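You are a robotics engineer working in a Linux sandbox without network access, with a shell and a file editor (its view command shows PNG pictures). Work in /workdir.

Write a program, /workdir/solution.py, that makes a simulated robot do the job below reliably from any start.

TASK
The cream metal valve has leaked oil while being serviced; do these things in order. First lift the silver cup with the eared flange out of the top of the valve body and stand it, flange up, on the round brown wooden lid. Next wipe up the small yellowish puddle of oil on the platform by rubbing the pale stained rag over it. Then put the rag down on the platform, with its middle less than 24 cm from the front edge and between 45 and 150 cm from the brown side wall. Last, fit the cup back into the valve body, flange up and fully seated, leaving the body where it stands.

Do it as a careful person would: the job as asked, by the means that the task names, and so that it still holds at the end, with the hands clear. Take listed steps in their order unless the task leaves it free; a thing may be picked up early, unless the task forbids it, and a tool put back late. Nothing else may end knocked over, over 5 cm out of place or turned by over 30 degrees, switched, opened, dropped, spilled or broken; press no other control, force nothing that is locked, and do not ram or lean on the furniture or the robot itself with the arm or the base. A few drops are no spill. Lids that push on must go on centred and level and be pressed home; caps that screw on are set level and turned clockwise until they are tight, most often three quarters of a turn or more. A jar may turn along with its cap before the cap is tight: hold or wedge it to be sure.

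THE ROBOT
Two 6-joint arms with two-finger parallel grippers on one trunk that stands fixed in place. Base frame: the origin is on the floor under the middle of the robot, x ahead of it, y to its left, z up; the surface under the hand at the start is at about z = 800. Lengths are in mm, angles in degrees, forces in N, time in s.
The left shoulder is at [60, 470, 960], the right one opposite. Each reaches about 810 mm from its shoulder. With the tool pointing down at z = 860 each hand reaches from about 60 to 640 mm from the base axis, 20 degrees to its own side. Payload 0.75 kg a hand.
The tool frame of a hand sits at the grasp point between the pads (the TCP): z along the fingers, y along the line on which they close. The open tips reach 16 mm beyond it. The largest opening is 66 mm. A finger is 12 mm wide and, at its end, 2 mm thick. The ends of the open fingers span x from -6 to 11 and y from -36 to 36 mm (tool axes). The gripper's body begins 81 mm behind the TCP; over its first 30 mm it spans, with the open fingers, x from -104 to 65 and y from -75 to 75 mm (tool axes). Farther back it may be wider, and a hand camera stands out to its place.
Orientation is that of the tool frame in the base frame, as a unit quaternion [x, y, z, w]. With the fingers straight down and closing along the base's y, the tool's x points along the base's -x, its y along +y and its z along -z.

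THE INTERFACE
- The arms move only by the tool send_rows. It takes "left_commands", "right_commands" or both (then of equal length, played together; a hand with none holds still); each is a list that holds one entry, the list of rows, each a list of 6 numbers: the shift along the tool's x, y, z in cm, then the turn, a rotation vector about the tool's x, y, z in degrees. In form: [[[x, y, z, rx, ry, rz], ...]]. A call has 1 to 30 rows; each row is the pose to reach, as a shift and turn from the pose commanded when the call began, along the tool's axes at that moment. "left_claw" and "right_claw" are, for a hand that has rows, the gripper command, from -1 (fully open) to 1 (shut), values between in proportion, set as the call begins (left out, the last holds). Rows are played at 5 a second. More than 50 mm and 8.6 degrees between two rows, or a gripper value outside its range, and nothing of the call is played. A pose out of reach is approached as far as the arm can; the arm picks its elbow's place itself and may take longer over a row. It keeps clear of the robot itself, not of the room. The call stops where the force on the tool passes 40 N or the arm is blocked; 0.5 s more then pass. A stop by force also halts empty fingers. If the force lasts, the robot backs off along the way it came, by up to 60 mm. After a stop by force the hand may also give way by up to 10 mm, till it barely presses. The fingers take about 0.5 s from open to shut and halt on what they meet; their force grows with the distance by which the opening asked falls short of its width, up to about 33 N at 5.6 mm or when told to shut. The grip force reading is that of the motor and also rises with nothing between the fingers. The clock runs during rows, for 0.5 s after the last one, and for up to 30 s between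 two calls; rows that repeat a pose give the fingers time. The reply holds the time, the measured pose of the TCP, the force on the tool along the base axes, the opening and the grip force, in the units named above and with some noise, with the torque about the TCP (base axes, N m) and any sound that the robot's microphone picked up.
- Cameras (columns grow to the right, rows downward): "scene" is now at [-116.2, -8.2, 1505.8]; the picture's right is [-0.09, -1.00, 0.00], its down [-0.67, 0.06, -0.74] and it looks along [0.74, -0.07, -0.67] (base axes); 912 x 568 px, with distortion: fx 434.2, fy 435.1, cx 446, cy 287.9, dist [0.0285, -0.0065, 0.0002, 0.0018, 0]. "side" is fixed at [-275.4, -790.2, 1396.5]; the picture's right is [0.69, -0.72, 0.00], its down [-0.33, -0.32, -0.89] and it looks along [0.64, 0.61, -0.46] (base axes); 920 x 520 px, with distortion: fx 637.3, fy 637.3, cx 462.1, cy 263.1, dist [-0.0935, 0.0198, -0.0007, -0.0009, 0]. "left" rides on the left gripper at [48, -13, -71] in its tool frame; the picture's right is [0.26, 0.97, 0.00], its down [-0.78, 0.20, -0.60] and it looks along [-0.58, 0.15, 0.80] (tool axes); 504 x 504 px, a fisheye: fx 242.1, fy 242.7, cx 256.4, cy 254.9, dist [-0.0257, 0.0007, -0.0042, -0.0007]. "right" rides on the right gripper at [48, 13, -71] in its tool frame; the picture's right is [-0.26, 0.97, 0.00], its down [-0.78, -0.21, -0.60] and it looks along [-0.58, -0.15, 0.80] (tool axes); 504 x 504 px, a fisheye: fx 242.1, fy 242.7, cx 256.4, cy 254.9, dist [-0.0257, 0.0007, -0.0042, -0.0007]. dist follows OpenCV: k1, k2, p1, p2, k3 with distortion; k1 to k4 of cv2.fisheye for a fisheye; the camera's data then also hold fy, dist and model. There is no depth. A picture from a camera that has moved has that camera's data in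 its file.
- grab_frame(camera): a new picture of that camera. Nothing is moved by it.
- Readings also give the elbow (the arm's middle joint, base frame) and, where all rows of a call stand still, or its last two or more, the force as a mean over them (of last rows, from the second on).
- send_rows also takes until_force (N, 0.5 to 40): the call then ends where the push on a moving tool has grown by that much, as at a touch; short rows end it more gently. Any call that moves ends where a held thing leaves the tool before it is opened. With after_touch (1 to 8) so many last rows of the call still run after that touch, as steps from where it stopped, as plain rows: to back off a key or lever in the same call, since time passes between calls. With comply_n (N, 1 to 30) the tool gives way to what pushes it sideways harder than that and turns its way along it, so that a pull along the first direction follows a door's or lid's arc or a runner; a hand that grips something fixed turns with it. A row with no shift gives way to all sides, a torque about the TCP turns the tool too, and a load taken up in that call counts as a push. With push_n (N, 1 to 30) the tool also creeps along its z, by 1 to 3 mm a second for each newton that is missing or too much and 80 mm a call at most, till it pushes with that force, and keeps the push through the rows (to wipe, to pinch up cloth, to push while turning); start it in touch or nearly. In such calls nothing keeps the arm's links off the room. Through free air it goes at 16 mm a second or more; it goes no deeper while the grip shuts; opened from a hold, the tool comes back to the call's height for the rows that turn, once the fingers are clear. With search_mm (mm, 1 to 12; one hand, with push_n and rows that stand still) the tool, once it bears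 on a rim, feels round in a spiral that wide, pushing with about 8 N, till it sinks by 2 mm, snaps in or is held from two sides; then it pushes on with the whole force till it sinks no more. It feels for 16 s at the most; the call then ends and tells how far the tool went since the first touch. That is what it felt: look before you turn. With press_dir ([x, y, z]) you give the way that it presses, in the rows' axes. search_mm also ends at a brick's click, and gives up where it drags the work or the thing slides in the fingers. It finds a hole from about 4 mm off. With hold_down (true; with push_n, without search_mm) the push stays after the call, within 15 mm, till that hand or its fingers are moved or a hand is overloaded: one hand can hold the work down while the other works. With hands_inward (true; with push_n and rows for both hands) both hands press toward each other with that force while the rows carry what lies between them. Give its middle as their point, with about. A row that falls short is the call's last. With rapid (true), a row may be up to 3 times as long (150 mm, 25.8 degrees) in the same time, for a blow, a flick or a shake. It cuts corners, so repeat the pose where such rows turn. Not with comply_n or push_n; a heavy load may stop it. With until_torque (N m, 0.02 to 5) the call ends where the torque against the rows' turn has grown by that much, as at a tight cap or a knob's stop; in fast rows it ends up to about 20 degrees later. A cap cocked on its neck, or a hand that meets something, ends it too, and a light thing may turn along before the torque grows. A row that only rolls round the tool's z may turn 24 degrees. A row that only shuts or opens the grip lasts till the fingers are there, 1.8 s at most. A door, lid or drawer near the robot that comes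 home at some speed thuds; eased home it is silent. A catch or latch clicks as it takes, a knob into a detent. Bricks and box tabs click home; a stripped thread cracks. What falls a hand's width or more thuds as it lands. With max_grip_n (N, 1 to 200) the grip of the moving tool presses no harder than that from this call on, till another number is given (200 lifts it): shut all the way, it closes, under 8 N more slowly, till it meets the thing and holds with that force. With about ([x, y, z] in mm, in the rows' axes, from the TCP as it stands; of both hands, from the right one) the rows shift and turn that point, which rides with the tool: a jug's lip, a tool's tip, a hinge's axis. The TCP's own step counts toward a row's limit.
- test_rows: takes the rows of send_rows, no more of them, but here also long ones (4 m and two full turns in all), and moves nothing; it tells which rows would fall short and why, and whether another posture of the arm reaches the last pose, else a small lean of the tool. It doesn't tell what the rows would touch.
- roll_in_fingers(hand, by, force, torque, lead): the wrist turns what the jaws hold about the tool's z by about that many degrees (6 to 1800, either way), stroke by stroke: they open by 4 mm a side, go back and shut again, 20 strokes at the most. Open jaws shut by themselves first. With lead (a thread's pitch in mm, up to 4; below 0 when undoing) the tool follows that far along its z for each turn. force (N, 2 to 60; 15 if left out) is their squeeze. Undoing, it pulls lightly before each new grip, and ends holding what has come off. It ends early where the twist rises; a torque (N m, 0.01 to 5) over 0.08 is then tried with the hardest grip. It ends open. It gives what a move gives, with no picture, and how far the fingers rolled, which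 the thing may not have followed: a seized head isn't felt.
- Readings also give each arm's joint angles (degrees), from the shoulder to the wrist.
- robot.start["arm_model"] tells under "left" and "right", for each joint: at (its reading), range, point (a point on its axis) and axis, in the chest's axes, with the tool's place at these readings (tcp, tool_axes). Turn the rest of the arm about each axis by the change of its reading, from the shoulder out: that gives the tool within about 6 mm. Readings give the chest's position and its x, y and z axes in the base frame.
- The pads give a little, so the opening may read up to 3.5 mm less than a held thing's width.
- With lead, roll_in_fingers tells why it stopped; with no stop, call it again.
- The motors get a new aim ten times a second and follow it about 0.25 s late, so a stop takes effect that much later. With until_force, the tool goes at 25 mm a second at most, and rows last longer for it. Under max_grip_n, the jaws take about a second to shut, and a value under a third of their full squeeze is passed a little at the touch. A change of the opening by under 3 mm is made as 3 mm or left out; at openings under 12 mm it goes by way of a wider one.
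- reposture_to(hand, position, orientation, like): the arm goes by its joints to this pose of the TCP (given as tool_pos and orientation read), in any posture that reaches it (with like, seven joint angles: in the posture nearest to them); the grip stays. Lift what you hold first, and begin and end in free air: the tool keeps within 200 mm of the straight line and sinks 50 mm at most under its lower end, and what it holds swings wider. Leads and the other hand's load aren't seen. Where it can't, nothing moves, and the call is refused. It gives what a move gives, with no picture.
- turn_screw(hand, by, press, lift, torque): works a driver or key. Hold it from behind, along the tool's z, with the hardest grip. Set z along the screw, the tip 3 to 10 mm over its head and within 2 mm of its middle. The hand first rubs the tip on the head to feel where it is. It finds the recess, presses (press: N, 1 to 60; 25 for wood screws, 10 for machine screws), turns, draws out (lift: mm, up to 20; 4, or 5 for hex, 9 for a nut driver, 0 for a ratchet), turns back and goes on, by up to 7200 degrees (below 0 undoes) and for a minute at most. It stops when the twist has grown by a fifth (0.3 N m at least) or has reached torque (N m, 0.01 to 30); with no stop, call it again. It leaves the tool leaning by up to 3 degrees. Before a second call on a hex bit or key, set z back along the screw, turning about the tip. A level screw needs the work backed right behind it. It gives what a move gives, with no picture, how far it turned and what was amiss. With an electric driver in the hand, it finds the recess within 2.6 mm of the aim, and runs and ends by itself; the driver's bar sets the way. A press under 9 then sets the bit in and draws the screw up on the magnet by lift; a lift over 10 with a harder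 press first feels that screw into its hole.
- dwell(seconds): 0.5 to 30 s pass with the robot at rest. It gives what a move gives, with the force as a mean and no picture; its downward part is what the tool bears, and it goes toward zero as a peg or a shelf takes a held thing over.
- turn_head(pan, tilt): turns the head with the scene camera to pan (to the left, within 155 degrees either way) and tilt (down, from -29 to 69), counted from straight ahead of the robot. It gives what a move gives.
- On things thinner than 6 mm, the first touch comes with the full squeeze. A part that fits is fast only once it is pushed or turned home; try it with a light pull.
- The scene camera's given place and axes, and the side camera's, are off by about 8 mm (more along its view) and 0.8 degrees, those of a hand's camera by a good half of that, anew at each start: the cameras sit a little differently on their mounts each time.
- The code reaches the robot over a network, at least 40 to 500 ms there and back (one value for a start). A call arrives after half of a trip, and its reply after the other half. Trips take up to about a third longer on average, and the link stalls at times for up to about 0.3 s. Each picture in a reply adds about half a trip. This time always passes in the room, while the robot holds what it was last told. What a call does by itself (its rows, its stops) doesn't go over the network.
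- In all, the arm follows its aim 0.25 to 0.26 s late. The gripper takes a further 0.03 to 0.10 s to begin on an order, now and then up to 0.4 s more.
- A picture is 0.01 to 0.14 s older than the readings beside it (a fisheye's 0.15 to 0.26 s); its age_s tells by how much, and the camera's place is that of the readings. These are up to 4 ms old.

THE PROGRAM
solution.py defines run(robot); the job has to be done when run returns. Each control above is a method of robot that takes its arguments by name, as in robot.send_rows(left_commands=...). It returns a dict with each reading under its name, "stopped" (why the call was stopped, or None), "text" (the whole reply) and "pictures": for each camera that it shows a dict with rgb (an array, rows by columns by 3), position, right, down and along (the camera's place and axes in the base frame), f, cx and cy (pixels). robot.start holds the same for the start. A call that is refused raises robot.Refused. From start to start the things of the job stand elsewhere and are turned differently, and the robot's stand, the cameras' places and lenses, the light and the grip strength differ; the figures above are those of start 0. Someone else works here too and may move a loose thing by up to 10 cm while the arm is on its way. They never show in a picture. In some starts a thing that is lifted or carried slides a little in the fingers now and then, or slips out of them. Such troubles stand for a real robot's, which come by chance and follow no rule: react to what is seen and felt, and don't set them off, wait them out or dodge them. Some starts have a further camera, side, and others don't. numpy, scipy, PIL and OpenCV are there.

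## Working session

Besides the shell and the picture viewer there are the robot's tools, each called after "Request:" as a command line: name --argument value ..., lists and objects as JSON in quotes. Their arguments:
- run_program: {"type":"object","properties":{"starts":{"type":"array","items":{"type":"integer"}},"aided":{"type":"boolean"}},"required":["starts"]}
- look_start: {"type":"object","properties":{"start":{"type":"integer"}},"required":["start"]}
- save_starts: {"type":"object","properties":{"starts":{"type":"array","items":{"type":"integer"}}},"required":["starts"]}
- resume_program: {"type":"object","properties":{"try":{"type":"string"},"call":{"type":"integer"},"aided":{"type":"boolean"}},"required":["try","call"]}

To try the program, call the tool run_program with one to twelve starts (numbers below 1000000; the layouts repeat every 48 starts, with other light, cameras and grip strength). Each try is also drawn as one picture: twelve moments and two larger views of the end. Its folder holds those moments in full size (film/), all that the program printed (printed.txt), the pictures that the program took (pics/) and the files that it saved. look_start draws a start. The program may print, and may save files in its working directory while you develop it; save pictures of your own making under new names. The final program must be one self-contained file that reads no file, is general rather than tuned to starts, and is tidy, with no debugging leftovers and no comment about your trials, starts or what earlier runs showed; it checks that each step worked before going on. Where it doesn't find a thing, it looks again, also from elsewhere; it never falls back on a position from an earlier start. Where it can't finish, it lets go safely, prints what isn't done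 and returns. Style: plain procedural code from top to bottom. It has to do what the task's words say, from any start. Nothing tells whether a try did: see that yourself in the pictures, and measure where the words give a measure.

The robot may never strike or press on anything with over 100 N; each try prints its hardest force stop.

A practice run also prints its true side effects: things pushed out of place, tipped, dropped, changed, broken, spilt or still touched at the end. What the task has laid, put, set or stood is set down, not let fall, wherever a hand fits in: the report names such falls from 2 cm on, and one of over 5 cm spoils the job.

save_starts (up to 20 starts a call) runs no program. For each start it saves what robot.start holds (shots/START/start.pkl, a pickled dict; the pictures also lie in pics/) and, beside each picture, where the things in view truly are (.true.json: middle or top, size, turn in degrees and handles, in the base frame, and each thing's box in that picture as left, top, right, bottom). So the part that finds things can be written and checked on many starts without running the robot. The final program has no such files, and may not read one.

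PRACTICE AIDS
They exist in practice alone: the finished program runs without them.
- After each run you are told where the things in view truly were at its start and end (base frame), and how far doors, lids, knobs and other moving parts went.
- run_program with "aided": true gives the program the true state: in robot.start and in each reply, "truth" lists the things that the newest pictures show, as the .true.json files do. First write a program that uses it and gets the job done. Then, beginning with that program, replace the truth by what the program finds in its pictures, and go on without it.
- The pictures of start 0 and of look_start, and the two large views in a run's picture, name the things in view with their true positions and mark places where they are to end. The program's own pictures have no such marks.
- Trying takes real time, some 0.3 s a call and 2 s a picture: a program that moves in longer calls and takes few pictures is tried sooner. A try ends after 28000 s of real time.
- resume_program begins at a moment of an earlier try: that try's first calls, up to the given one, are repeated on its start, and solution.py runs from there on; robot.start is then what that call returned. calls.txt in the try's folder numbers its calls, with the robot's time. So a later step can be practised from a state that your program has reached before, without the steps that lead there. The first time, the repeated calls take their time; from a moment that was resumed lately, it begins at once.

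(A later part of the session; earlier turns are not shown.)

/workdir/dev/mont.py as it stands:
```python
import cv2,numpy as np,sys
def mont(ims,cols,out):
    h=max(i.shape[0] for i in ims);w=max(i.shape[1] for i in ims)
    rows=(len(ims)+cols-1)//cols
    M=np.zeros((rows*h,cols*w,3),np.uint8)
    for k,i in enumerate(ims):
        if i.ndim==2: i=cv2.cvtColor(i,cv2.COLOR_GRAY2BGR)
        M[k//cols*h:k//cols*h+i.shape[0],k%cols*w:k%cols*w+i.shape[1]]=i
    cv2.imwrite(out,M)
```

View /workdir/dev/m.png

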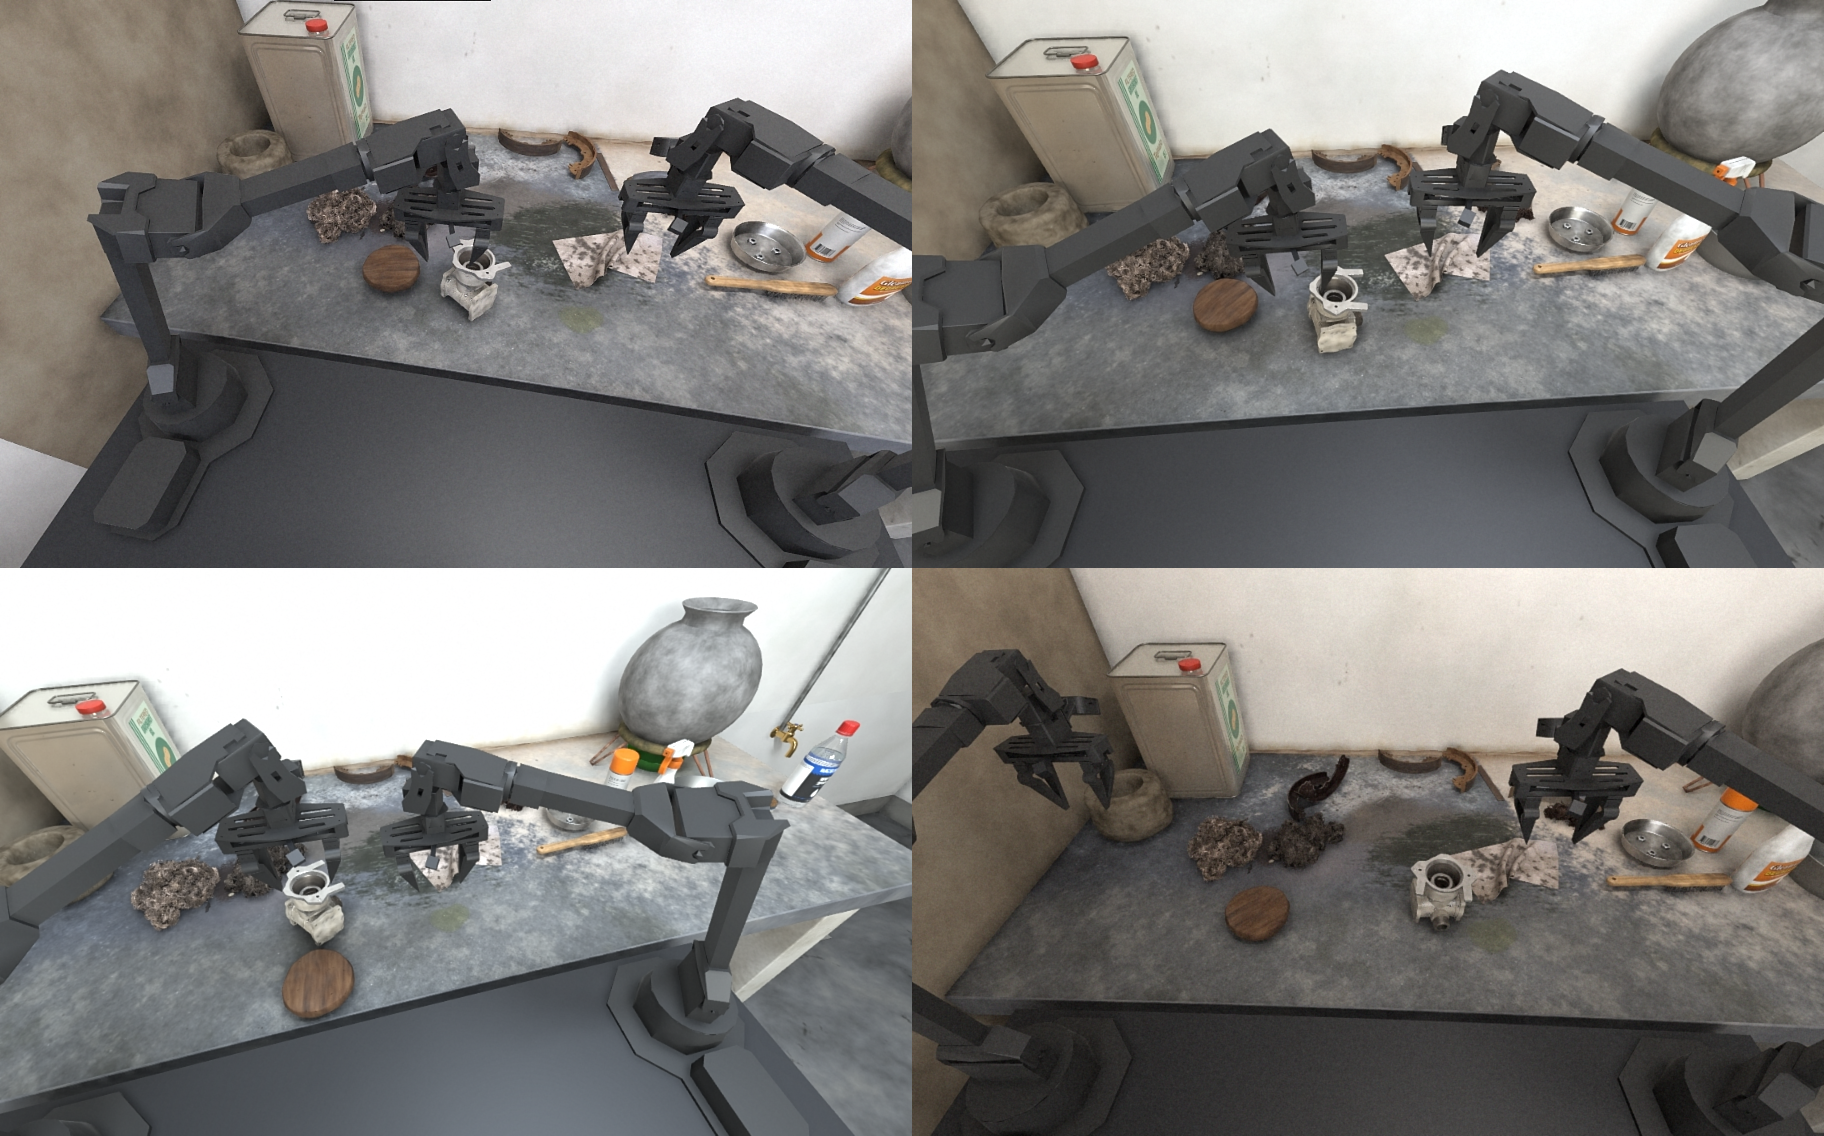

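View /workdir/dev/m2.png

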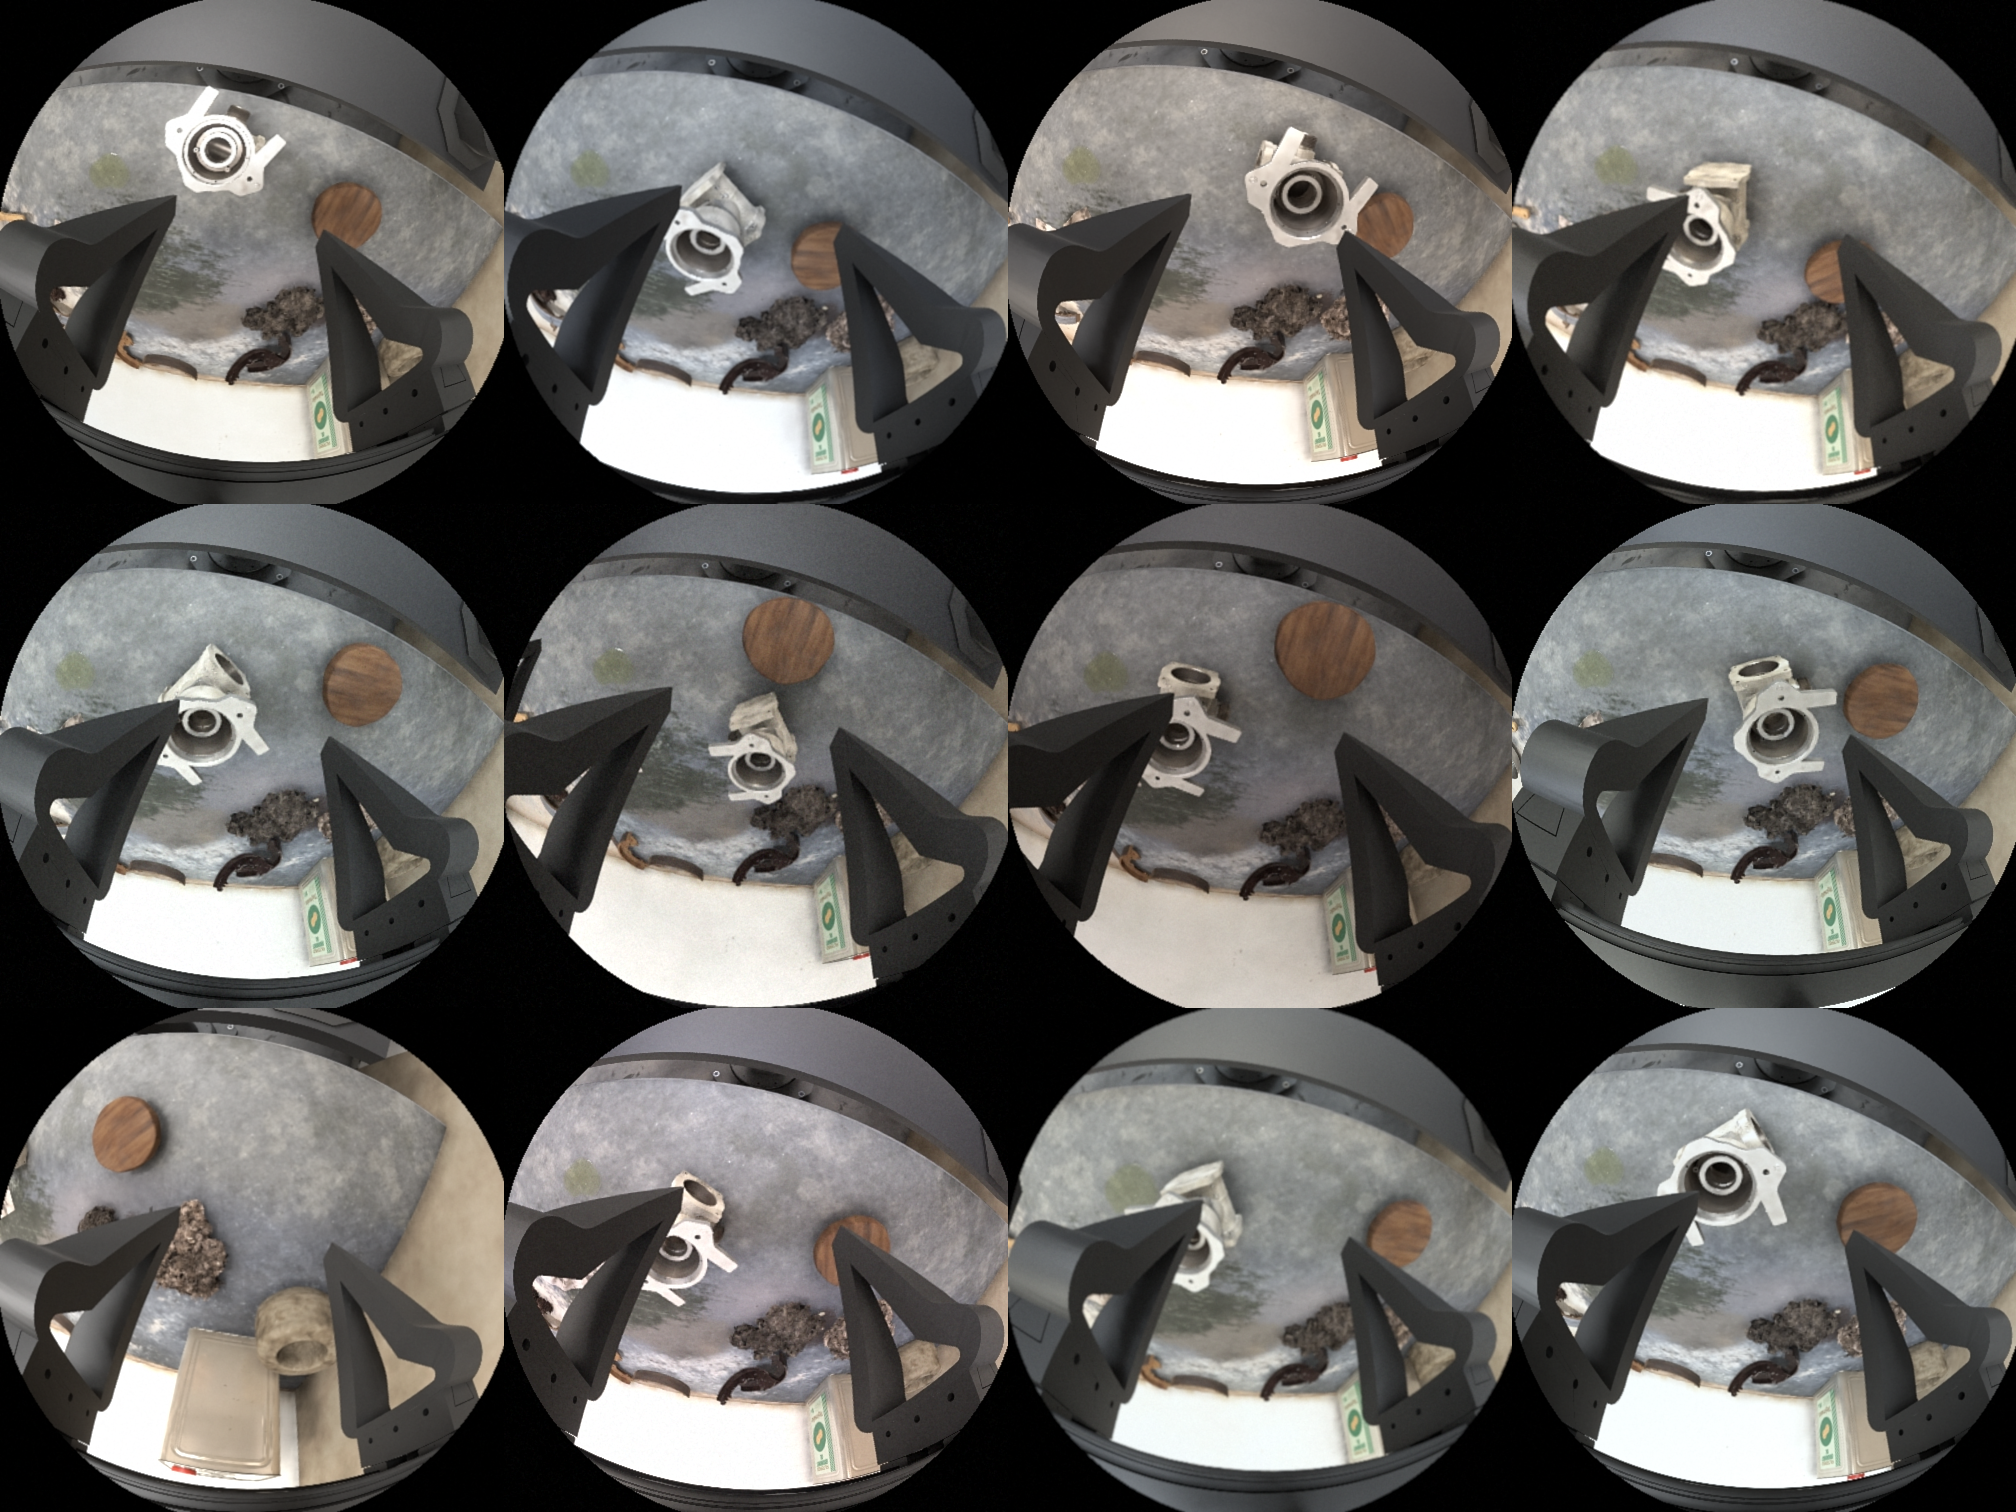

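```bash
cd /workdir/dev; python3 -c "
from mont import *
import json
ims=[]
for s in [0,1,2,3,4,6,8,11,15,16,25,30]:
    im=cv2.imread(f'../shots/{s}/pics/000_side.png')
    T={t['name']:t for t in json.load(open(f'../shots/{s}/pics/000_side.true.json'))['things']}
    if 'flanged cup' not in T or 'box' not in T['flanged cup']: continue
    b=T['flanged cup']['box']; cx=(b[0]+b[2])//2; cy=b[3]
    c=im[max(0,cy-60):cy+60,max(0,cx-60):cx+60]
    ims.append(cv2.resize(c,None,fx=4,fy=4,interpolation=cv2.INTER_CUBIC))
mont(ims,4,'m.png')
"
```

```text
(no output)
```

View /workdir/dev/m.png

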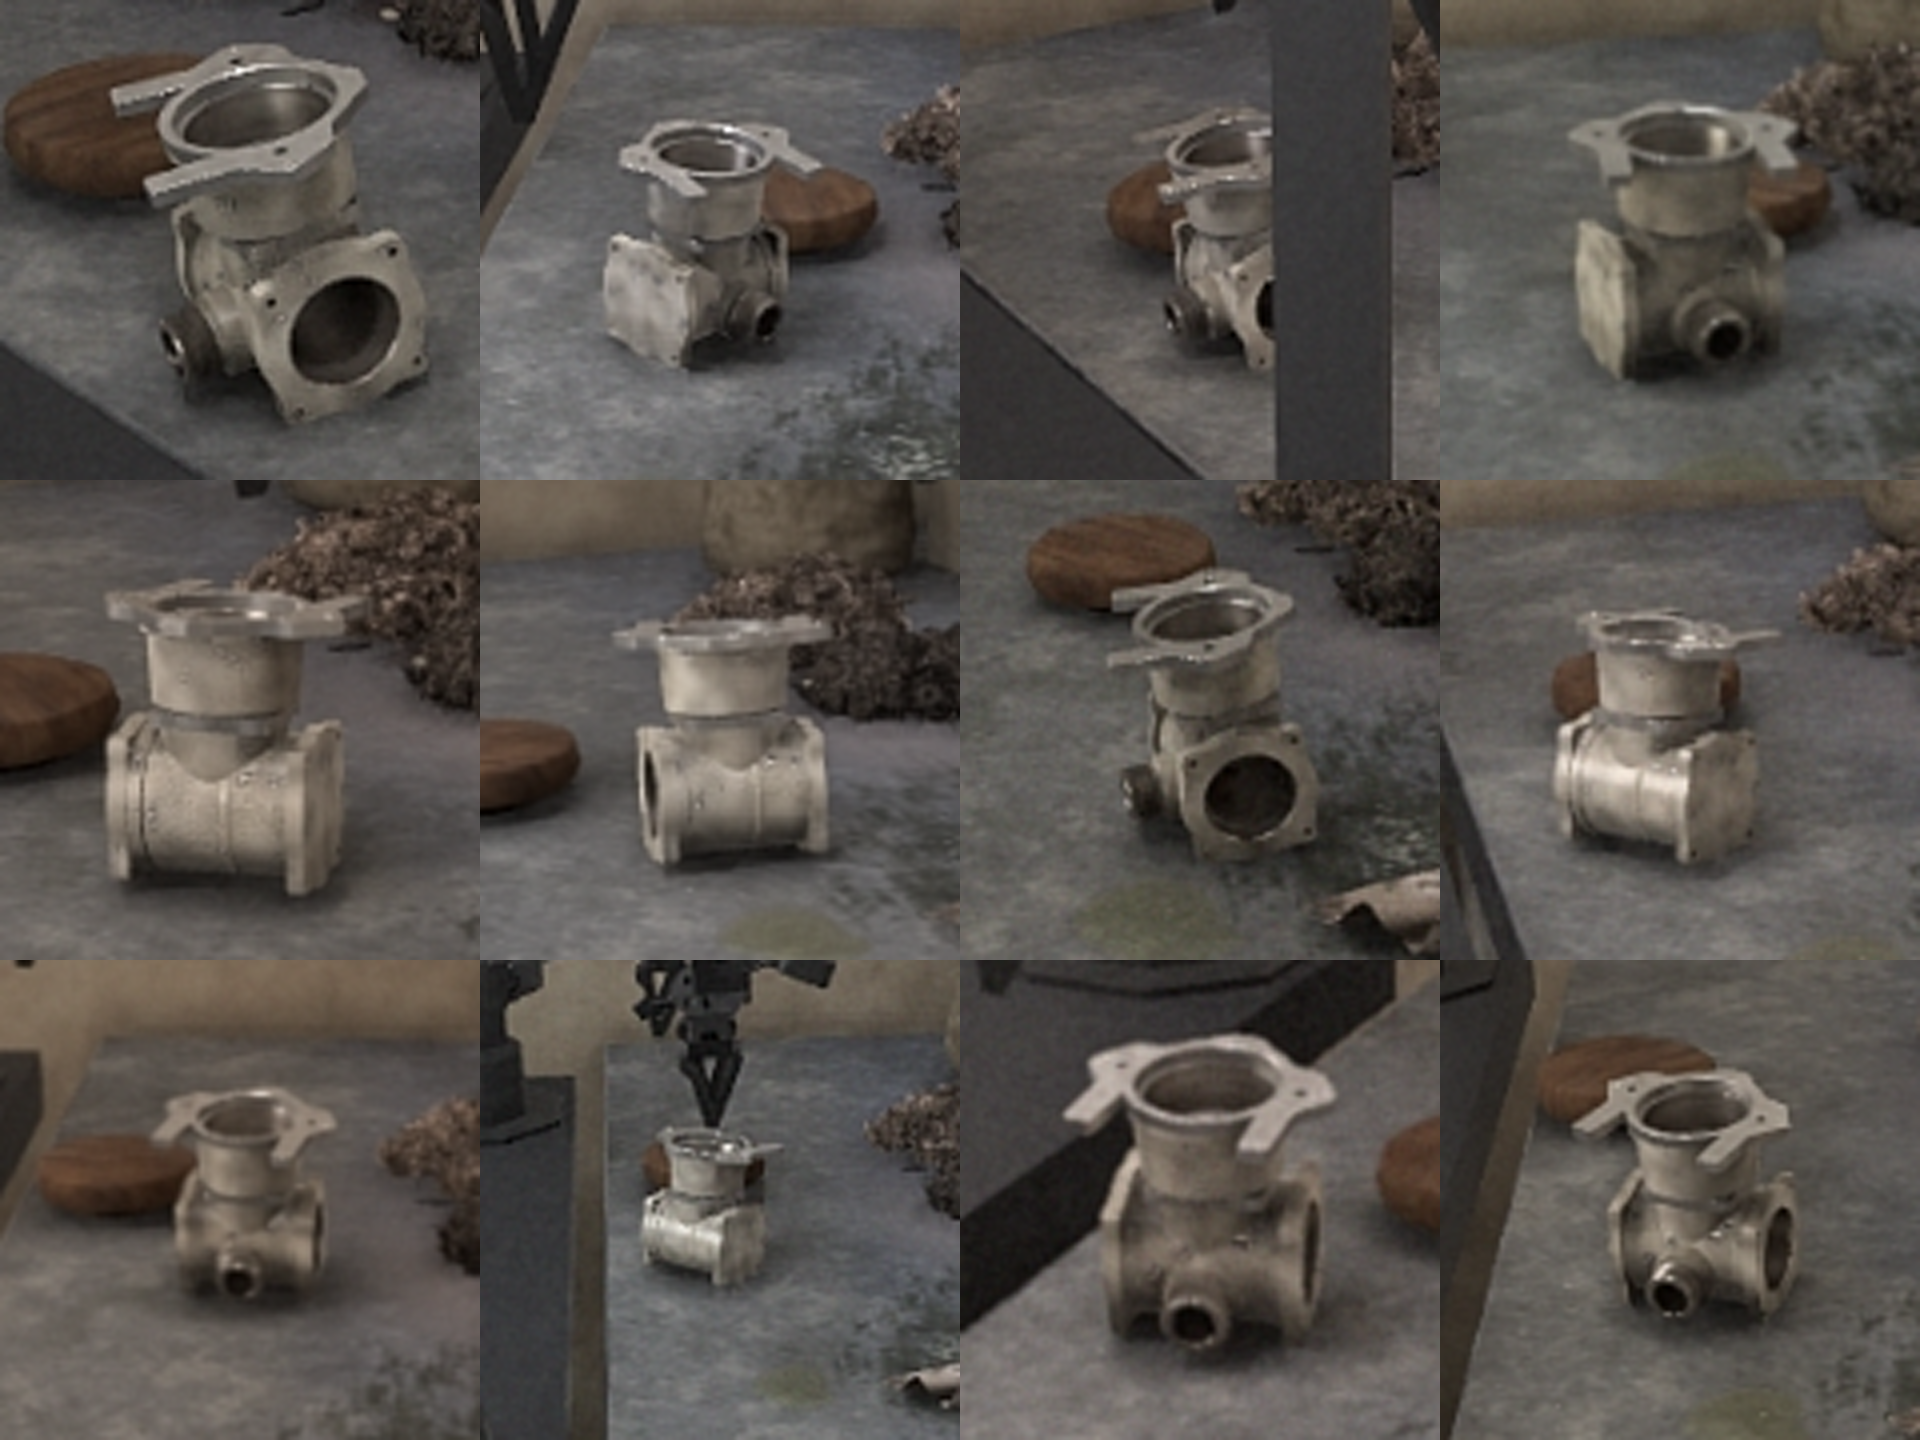

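```bash
cd /workdir/dev; cat > base.py <<'E'
import pickle
import numpy as np, cv2
from scipy.spatial.transform import Rotation as Rot
S = {}
LOG = []
def note(r, tag=''):
    S['r'] = r
    LOG.append({k: v for k, v in r.items() if k not in ('pictures','arm_model')} | {'tag': tag})
    return r
def pose(hand):
    r = S['r']
    return np.array(r[hand + '_tool_pos'], float), Rot.from_quat(r[hand + '_orientation']).as_matrix()
def down(yaw=0., pitch=0.):
    return (Rot.from_euler('z', yaw, degrees=True) * Rot.from_euler('y', 180 + pitch, degrees=True)).as_matrix()
def show(hand, tag=''):
    r = S['r']
    print(tag, 't', r['time'], r[hand+'_tool_pos'], np.round(Rot.from_matrix(pose(hand)[1] @ down().T).as_rotvec(degrees=True),1), 'F', r[hand+'_contact_force'], 'T', r[hand+'_torque'], 'op', r[hand+'_opening'], r[hand+'_finger_force'], r['stopped'], list(r.get('pictures', {})))
def step(robot, hand, dp, dR=None, speed=30., turn=6., hold=0, claw=None, **kw):
    p, R = pose(hand)
    d = R.T @ np.asarray(dp, float)
    w = np.zeros(3) if dR is None else R.T @ Rot.from_matrix(dR).as_rotvec(degrees=True)
    n = int(max(1, np.ceil(np.linalg.norm(d) / speed), np.ceil(np.linalg.norm(w) / turn)))
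    n = min(n, 30 - hold)
    rows = [[float(x) for x in np.r_[d / 10 * k / n, w * k / n]] for k in range(1, n + 1)]
    rows += [rows[-1]] * hold
    a = {hand + '_commands': [rows]}
    if claw is not None: a[hand + '_claw'] = float(claw)
    return note(robot.send_rows(**a, **kw))
def goto(robot, hand, p, R=None, fix=0, **kw):
    for k in range(fix + 1):
        p0, R0 = pose(hand)
        r = step(robot, hand, np.asarray(p, float) - p0, None if R is None else R @ R0.T, **kw)
        show(hand, 'goto %s' % np.round(p, 1))
    return r
def snap(robot, cam, name):
    r = robot.grab_frame(camera=cam)
    d = dict(r['pictures'][cam]); d['read'] = {k: v for k, v in S['r'].items() if k not in ('pictures',)}
    d['truth'] = r.get('truth'); d['keys'] = list(r.keys())
    pickle.dump(d, open(name + '.pkl', 'wb'))
    return d
def truth(r, name):
    for t in r['truth']:
        if t['name'] == name: return t
E
cat > e1.py <<'E'
def run(robot):
    note(robot.start)
    print(robot.start['truth'])
    cup = np.array(truth(robot.start, 'flanged cup')['centre'])
    top = cup + [0, 0, 28]
    snap(robot, 'left', 'open')
    for c in (-0.5, 0, 0.5, 1):
        r = step(robot, 'left', [0, 0, 0], claw=c, hold=2); show('left', 'claw %s' % c)
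        snap(robot, 'left', 'claw%s' % c)
    print(r['text'])
    step(robot, 'left', [0, 0, 0], claw=-1, hold=2)
    k = 0
    for yaw, pitch, h in [(0, 0, 80), (0, 0, 35), (0, 30, 40), (-60, 0, 35), (-60, 30, 40), (-120, 0, 35), (60, 0, 35), (0, -25, 40)]:
        goto(robot, 'left', top + [0, 0, h], down(yaw, pitch), fix=2)
        robot.dwell(seconds=0.5)
        d = snap(robot, 'left', 'v%d' % k); k += 1
    print(d['keys'])
    snap(robot, 'scene', 'sc'); snap(robot, 'side', 'sd')
    goto(robot, 'left', top + [0, 0, 150], down())
    pickle.dump(LOG, open('log.pkl', 'wb'))
E
cat base.py e1.py > ../solution.py
```

```text
(no output)
```

Request:
run_program --starts '[0]' --aided true

```text
start 0: the program ran to its end; ended at 52 s after 53 calls; force stops 0; side effects: none; picture: runs/003_start0/film.png
truly, at the start (base frame, mm): flanged cup middle [284.0, 60.0, 905.0], turned -114.0 degrees; wooden lid middle [361.0, 291.0, 819.0], turned 85.0 degrees; wiping rag middle [579.0, -228.0, 806.0], its own corners [[458.0, -143.0, 801.0], [508.0, -322.0, 801.0], [663.0, -364.0, 801.0], [610.0, -90.0, 801.0]], 78% lying open; platform front strip top [340.0, -100.0, 800.0], turned -90.0 degrees; valve body seat top [291.0, 58.0, 877.0], turned -102.0 degrees; valve body middle [284.0, 61.0, 841.0], turned -102.0 degrees
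truly, at the end (base frame, mm): flanged cup middle [285.0, 59.0, 905.0], turned -119.0 degrees; wooden lid middle [361.0, 291.0, 819.0], turned 85.0 degrees; wiping rag middle [579.0, -228.0, 806.0], its own corners [[458.0, -143.0, 801.0], [508.0, -322.0, 801.0], [663.0, -364.0, 801.0], [610.0, -90.0, 801.0]], 78% lying open; platform front strip top [340.0, -100.0, 800.0], turned -90.0 degrees; valve body seat top [291.0, 58.0, 877.0], turned -102.0 degrees; valve body middle [284.0, 61.0, 841.0], turned -102.0 degrees
-4.8] T [-0.12, -0.26, 0.11] op 65.8 0.1 None []
goto [284.  60. 973.] t 17.9 [284.3, 59.2, 972.8] [-0.1 30.3 -0.1] F [-16.1, 18.3, -5.6] T [-0.15, -0.25, 0.15] op 65.8 0.0 None []
goto [284.  60. 973.] t 18.7 [285.2, 59.5, 973.0] [-0.1 30.3 -0.1] F [-6.6, 7.0, 0.8] T [-0.01, -0.07, 0.06] op 65.8 0.1 None []
goto [284.  60. 968.] t 22.8 [285.0, 60.1, 954.7] [  0.7   1.8 -59.2] F [11.2, -19.3, 2.3] T [0.17, 0.19, 0.05] op 65.8 0.1 None []
goto [284.  60. 968.] t 23.6 [283.3, 61.2, 968.2] [  0.1   0.1 -60.1] F [10.7, -19.2, 2.3] T [0.23, 0.2, 0.05] op 65.8 0.0 None []
goto [284.  60. 968.] t 24.3 [283.1, 60.8, 968.7] [  0.   -0.2 -60.2] F [2.9, -3.5, -2.8] T [0.01, 0.13, 0.09] op 65.8 0.0 None []
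goto [284.  60. 973.] t 27.2 [281.9, 59.4, 985.0] [ 14.3  24.3 -59.1] F [-14.6, 26.4, -7.9] T [-0.24, -0.08, 0.0] op 65.8 0.0 None []
goto [284.  60. 973.] t 28.0 [282.1, 59.7, 983.2] [ 14.5  24.7 -59.1] F [-1.4, 1.3, 2.8] T [0.03, 0.13, 0.01] op 65.8 0.1 None []
goto [284.  60. 973.] t 28.8 [282.6, 61.0, 978.6] [ 14.8  25.4 -59. ] F [-2.7, 2.0, 2.7] T [0.04, -0.1, 0.05] op 65.8 0.0 None []
goto [284.  60. 968.] t 32.7 [283.7, 59.6, 952.2] [ 1.000e-01  3.200e+00 -1.197e+02] F [11.0, -19.4, 2.6] T [0.29, 0.03, 0.08] op 65.8 0.0 None []
goto [284.  60. 968.] t 33.5 [284.3, 60.6, 966.7] [-1.000e-01  0.000e+00 -1.199e+02] F [9.7, -19.6, 2.3] T [0.25, 0.1, 0.02] op 65.8 0.1 None []
goto [284.  60. 968.] t 34.2 [284.3, 60.7, 967.0] [-1.000e-01  0.000e+00 -1.199e+02] F [4.6, -9.4, -3.5] T [-0.21, -0.2, 0.01] op 65.8 0.2 None []
goto [284.  60. 968.] t 41.9 [284.6, 62.2, 971.1] [-0.2 -0.1 59.5] F [3.5, -4.2, -1.7] T [0.19, 0.22, -0.01] op 65.8 0.1 None []
goto [284.  60. 968.] t 42.6 [284.0, 61.3, 971.8] [-0.4 -0.1 60. ] F [-4.5, 9.5, -5.4] T [0.16, 0.0, -0.07] op 65.8 0.0 None []
goto [284.  60. 968.] t 43.4 [284.4, 59.7, 971.9] [-0.8  0.  60. ] F [-2.3, 6.2, -2.2] T [0.3, 0.09, -0.06] op 65.8 0.0 None []
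goto [284.  60. 973.] t 47.3 [284.7, 57.2, 964.7] [  1.2 -24.2   0.8] F [6.4, -18.8, 1.2] T [0.22, 0.2, 0.19] op 65.8 0.1 None []
goto [284.  60. 973.] t 48.0 [283.5, 60.6, 972.9] [ -0.2 -25.1  -0.2] F [6.4, -17.3, 1.2] T [0.21, 0.15, 0.19] op 65.8 0.0 None []
goto [284.  60. 973.] t 48.8 [283.3, 60.9, 972.8] [ -0.3 -25.1  -0.5] F [4.1, -10.1, -2.4] T [0.09, 0.11, 0.1] op 65.8 0.0 None []
['stopped', 'text', 'taken', 'truth', 'pictures']
goto [ 284.   60. 1083.] t 51.7 [281.5, 61.9, 1095.1] [-0.9 -0.9  0.3] F [-10.7, 19.3, -11.3] T [-0.1, -0.16, 0.01] op 65.8 0.0 None []
```

```bash
cd /workdir; ls runs runs/003_start0 runs/003_start0/pics; head -c 5000 runs/003_start0/printed.txt; head -5 runs/003_start0/calls.txt; cd dev; python3 -c "
from mont import *
import pickle
L=lambda n: pickle.load(open(f'../runs/003_start0/{n}.pkl','rb'))['rgb'][:,:,::-1]
mont([L(f'v{k}') for k in range(8)]+[L(n) for n in ['claw-0.5','claw0','claw0.5','claw1']],4,'m.png')
"
```

```text
runs:
003_start0

runs/003_start0:
calls.txt
claw-0.5.pkl
claw0.5.pkl
claw0.pkl
claw1.pkl
film
film.png
log.pkl
open.pkl
pics
printed.txt
sc.pkl
sd.pkl
solution.py
v0.pkl
v1.pkl
v2.pkl
v3.pkl
v4.pkl
v5.pkl
v6.pkl
v7.pkl

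runs/003_start0/pics:
000_left.json
000_left.png
000_right.json
000_right.png
000_scene.json
000_scene.png
000_side.json
000_side.png
001_left.json
001_left.png
003_left.json
003_left.png
005_left.json
005_left.png
007_left.json
007_left.png
010_left.json
010_left.png
017_left.json
017_left.png
022_left.json
022_left.png
028_left.json
028_left.png
034_left.json
034_left.png
040_left.json
040_left.png
046_left.json
046_left.png
052_left.json
052_left.png
058_left.json
058_left.png
059_scene.json
059_scene.png
060_side.json
060_side.png
[{'name': 'flanged cup', 'centre': [284.0, 60.0, 905.0], 'size': [128.0, 104.0, 56.0], 'yaw': -114.0, 'tilt': 7, 'foot_top_z': [869.0, 940.0]}, {'name': 'wooden lid', 'centre': [361.0, 291.0, 819.0], 'size': [130.0, 130.0, 38.0], 'yaw': 85.0, 'tilt': 0, 'foot_top_z': [800.0, 838.0]}, {'name': 'wiping rag', 'centre': [579.0, -228.0, 806.0], 'corners': [[663.0, -364.0, 801.0], [610.0, -90.0, 801.0], [458.0, -143.0, 801.0], [508.0, -322.0, 801.0]], 'top_z': 827.0, 'own_corners': [[458.0, -143.0, 801.0], [508.0, -322.0, 801.0], [663.0, -364.0, 801.0], [610.0, -90.0, 801.0]], 'lies_open': 0.78}, {'name': 'platform front strip', 'top': [340.0, -100.0, 800.0], 'size': [1100.0, 220.0], 'yaw': -90.0}, {'name': 'valve body seat', 'top': [291.0, 58.0, 877.0], 'size': [46.0, 46.0], 'yaw': -102.0}, {'name': 'valve body', 'centre': [284.0, 61.0, 841.0], 'size': [96.0, 102.0, 86.0], 'yaw': -102.0, 'tilt': 7, 'foot_top_z': [792.0, 890.0]}]
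claw -0.5 t 1.5 [273.9, 95.4, 1109.3] [ 0.6  0.5 -0.1] F [-4.8, 9.1, -7.9] T [-0.26, -0.19, 0.02] op 49.9 0.0 None []
claw 0 t 2.9 [274.5, 95.1, 1109.3] [0.6 0.3 0. ] F [3.9, -5.7, 4.0] T [0.17, 0.17, -0.03] op 33.0 0.0 None []
claw 0.5 t 4.4 [274.3, 95.0, 1109.2] [0.5 0.3 0. ] F [-1.5, 2.1, -1.5] T [-0.09, -0.11, 0.01] op 16.9 0.2 None []
claw 1 t 5.8 [274.1, 94.9, 1109.1] [ 0.5  0.5 -0.1] F [3.0, -7.0, 3.0] T [0.09, -0.04, 0.04] op 0.0 26.1 None []
time: 5.8
left_tool_pos: [274.1, 94.9, 1109.1]
left_orientation: [0.001, 1.0, 0.004, -0.004]
left_contact_force: [3.0, -7.0, 3.0]
left_mean force: [1.61, -3.89, 3.15]
left_torque: [0.09, -0.04, 0.04]
left_opening: 0.0
left_finger_force: 26.1
left_joint angles: [60.2, 17.0, 0.0, 57.6, 0.1, 106.0, 60.1]
left_elbow: [131.9, 344.0, 1229.0]
right_tool_pos: [305.2, -180.4, 1119.9]
right_orientation: [0.0, 1.0, -0.003, -0.004]
right_contact_force: [0.4, 0.2, -0.2]
right_mean force: [-0.16, -0.32, -0.09]
right_torque: [0.01, -0.07, 0.0]
right_opening: 66.0
right_finger_force: 0.0
right_joint angles: [49.7, 5.7, 0.0, 71.4, 0.1, 103.5, 49.7]
right_elbow: [118.1, -402.0, 1253.1]
left joints allow a turn about the tool's z of: [230.0, -110.0]
chest position: [-0.1, 0.1, 960.1]
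chest axes: [[1.0, 0.0, 0.0], [0.0, 1.0, 0.0], [0.0, 0.0, 1.0]]
head pan, tilt: [-5.1, 42.3]
goto [ 284.   60. 1013.] t 9.2 [284.1, 62.7, 1021.0] [-0.5 -0.3 -0.1] F [2.6, -2.4, 5.0] T [0.14, 0.22, -0.08] op 65.8 0.0 None []
goto [ 284.   60. 1013.] t 10.0 [284.0, 60.3, 1010.7] [ 0.1  0.  -0.1] F [-2.1, 3.8, 2.1] T [0.27, 0.15, -0.03] op 65.8 0.2 None []
goto [ 284.   60. 1013.] t 10.7 [283.9, 60.2, 1010.6] [ 0.1  0.  -0.1] F [-5.5, 12.5, -4.4] T [-0.2, -0.14, -0.03] op 65.8 0.0 None []
goto [284.  60. 968.] t 12.8 [284.1, 57.5, 973.0] [-0.3  0.   0.1] F [0.7, -3.0, 5.8] T [0.29, 0.04, -0.04] op 65.8 0.0 None []
goto [284.  60. 968.] t 13.6 [283.3, 60.0, 965.5] [0.2 0.  0.1] F [3.5, -4.0, 5.3] T [0.17, 0.18, -0.01] op 65.8 0.1 None []
goto [284.  60. 968.] t 14.3 [283.4, 60.7, 965.3] [0.5 0.  0.1] F [-2.9, 5.4, -0.3] T [0.04, 0.06, 0.0] op 65.8 0.1 None []
goto [284.  60. 973.] t 17.2 [283.6, 60.1, 972.8] [ 0.  29.5 -0.1] F [-16.2, 18.6, -4.8] T [-0.12, -0.26, 0.11] op 65.8 0.1 None []
goto [284.  60. 973.] t 17.9 [284.3, 59.2, 972.8] [-0.1 30.3 -0.1] F [-16.1, 18.3, -5.6] T [-0.15, -0.25, 0.15] op 65.8 0.0 None []
goto [284.  60. 973.] t 18.7 [285.2, 59.5, 973.0] [-0.1 30.3 -0.1] F [-6.6, 7.0, 0.8] T [-0.01, -0.07, 0.06] op 65.8 0.1 None []
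goto [284.  60. 968.] t 22.8 [285.0, 60.1, 954.7] [  0.7   1.8 -59.2] F [11.2, -19.3, 2.3] T [0.17, 0.19, 0.05] op 65.8 0.1 None []
goto [284.  60. 968.] t 23.6 [283.3, 61.2, 968.2] [  0.1   0.1 -60.1] F [10.7, -19.2, 2.3] T [0.23, 0.2, 0.05] op 65.8 0.0 None []
goto [284.  60. 968.] t 24.3 [283.1, 60.8, 968.7] [  0.   -0.2 -60.2] F [2.9, -3.5, -2.8] T [0.01, 0.13, 0.09] op 65.8 0.0 None []
goto [284.  60. 973.] t 27.2 [281.9, 59.4, 985.0] [ 14.3  24.3 -59.1] F [-14.6, 26.4, -7.9] T [-0.24, -0.08, 0.0] op 65.8 0.0 None []
goto [284.  60. 973.] t 28.0 [282.1, 59.7, 983.2] [ 14.5  24.7 -59.1] F [-1.4, 1.3, 2.8] T [0.03, 0.13, 0.01] op 65.8 0.1 None []
goto [284.  60. 973.] t 28.8 [282.6, 61.0, 978.6] [ 14.8  25.4 -59. ] F [-2.7, 2.0, 2.7] T [0.04, -0.1, 0.05] op 65.8 0.0 None []
goto [284.  60. 968.] t 32.7 [283.7, 59.6, 952.2] [ 1.000e-01  3.200e+00 -1.197e+02] F [11.0, -19.4, 2.6] T [0.29, 0.03, 0.08] op 65.8 0.0 None []
goto [284.  60. 968.] t 33.5 [284.3, 60.6, 966.7] [-1.000e-01  0.000e+00 -1.199e+02] F [9.7, -19.6, 2.3] T [0.25, 0.1, 0.02] op 65.8 0.1 None []
goto [284.  60. 968.] t 34.2 [284.3, 60.7, 967.0] [-1.000e-01  0.000e+00 -1.199e+02] F [4.6, -9.4, -3.5] T [-0.21, -0.2, 0.01] op 65.8 0.2 None []
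goto [284.  60. 968.] t 41.9 [284.6, 62.2, 971.1] [-0.2 -0.1 59.5] F [3.5, -4.2, -1.7] T [0.19, 0.22, -0.01] op 65.8 0.1 None []
goto [284.  60. 968.] t 42.6 [284.0, 61.3, 971.8] [-0.4 -0.1 60. ] F [-4.5, 9.5, -5.4] T [0.16, 0.0, -0.07] op 65.8 0.0 None []
goto [284.  60. 968.] t 43.4 [284.4, 59.7, 971.9] [-0.8  0.  60. ] F [-2.3, 6.2, -2.2]1 0.1 s grab_frame
2 1.5 s send_rows
3 1.5 s grab_frame
4 2.9 s send_rows
5 3.0 s grab_frame
```

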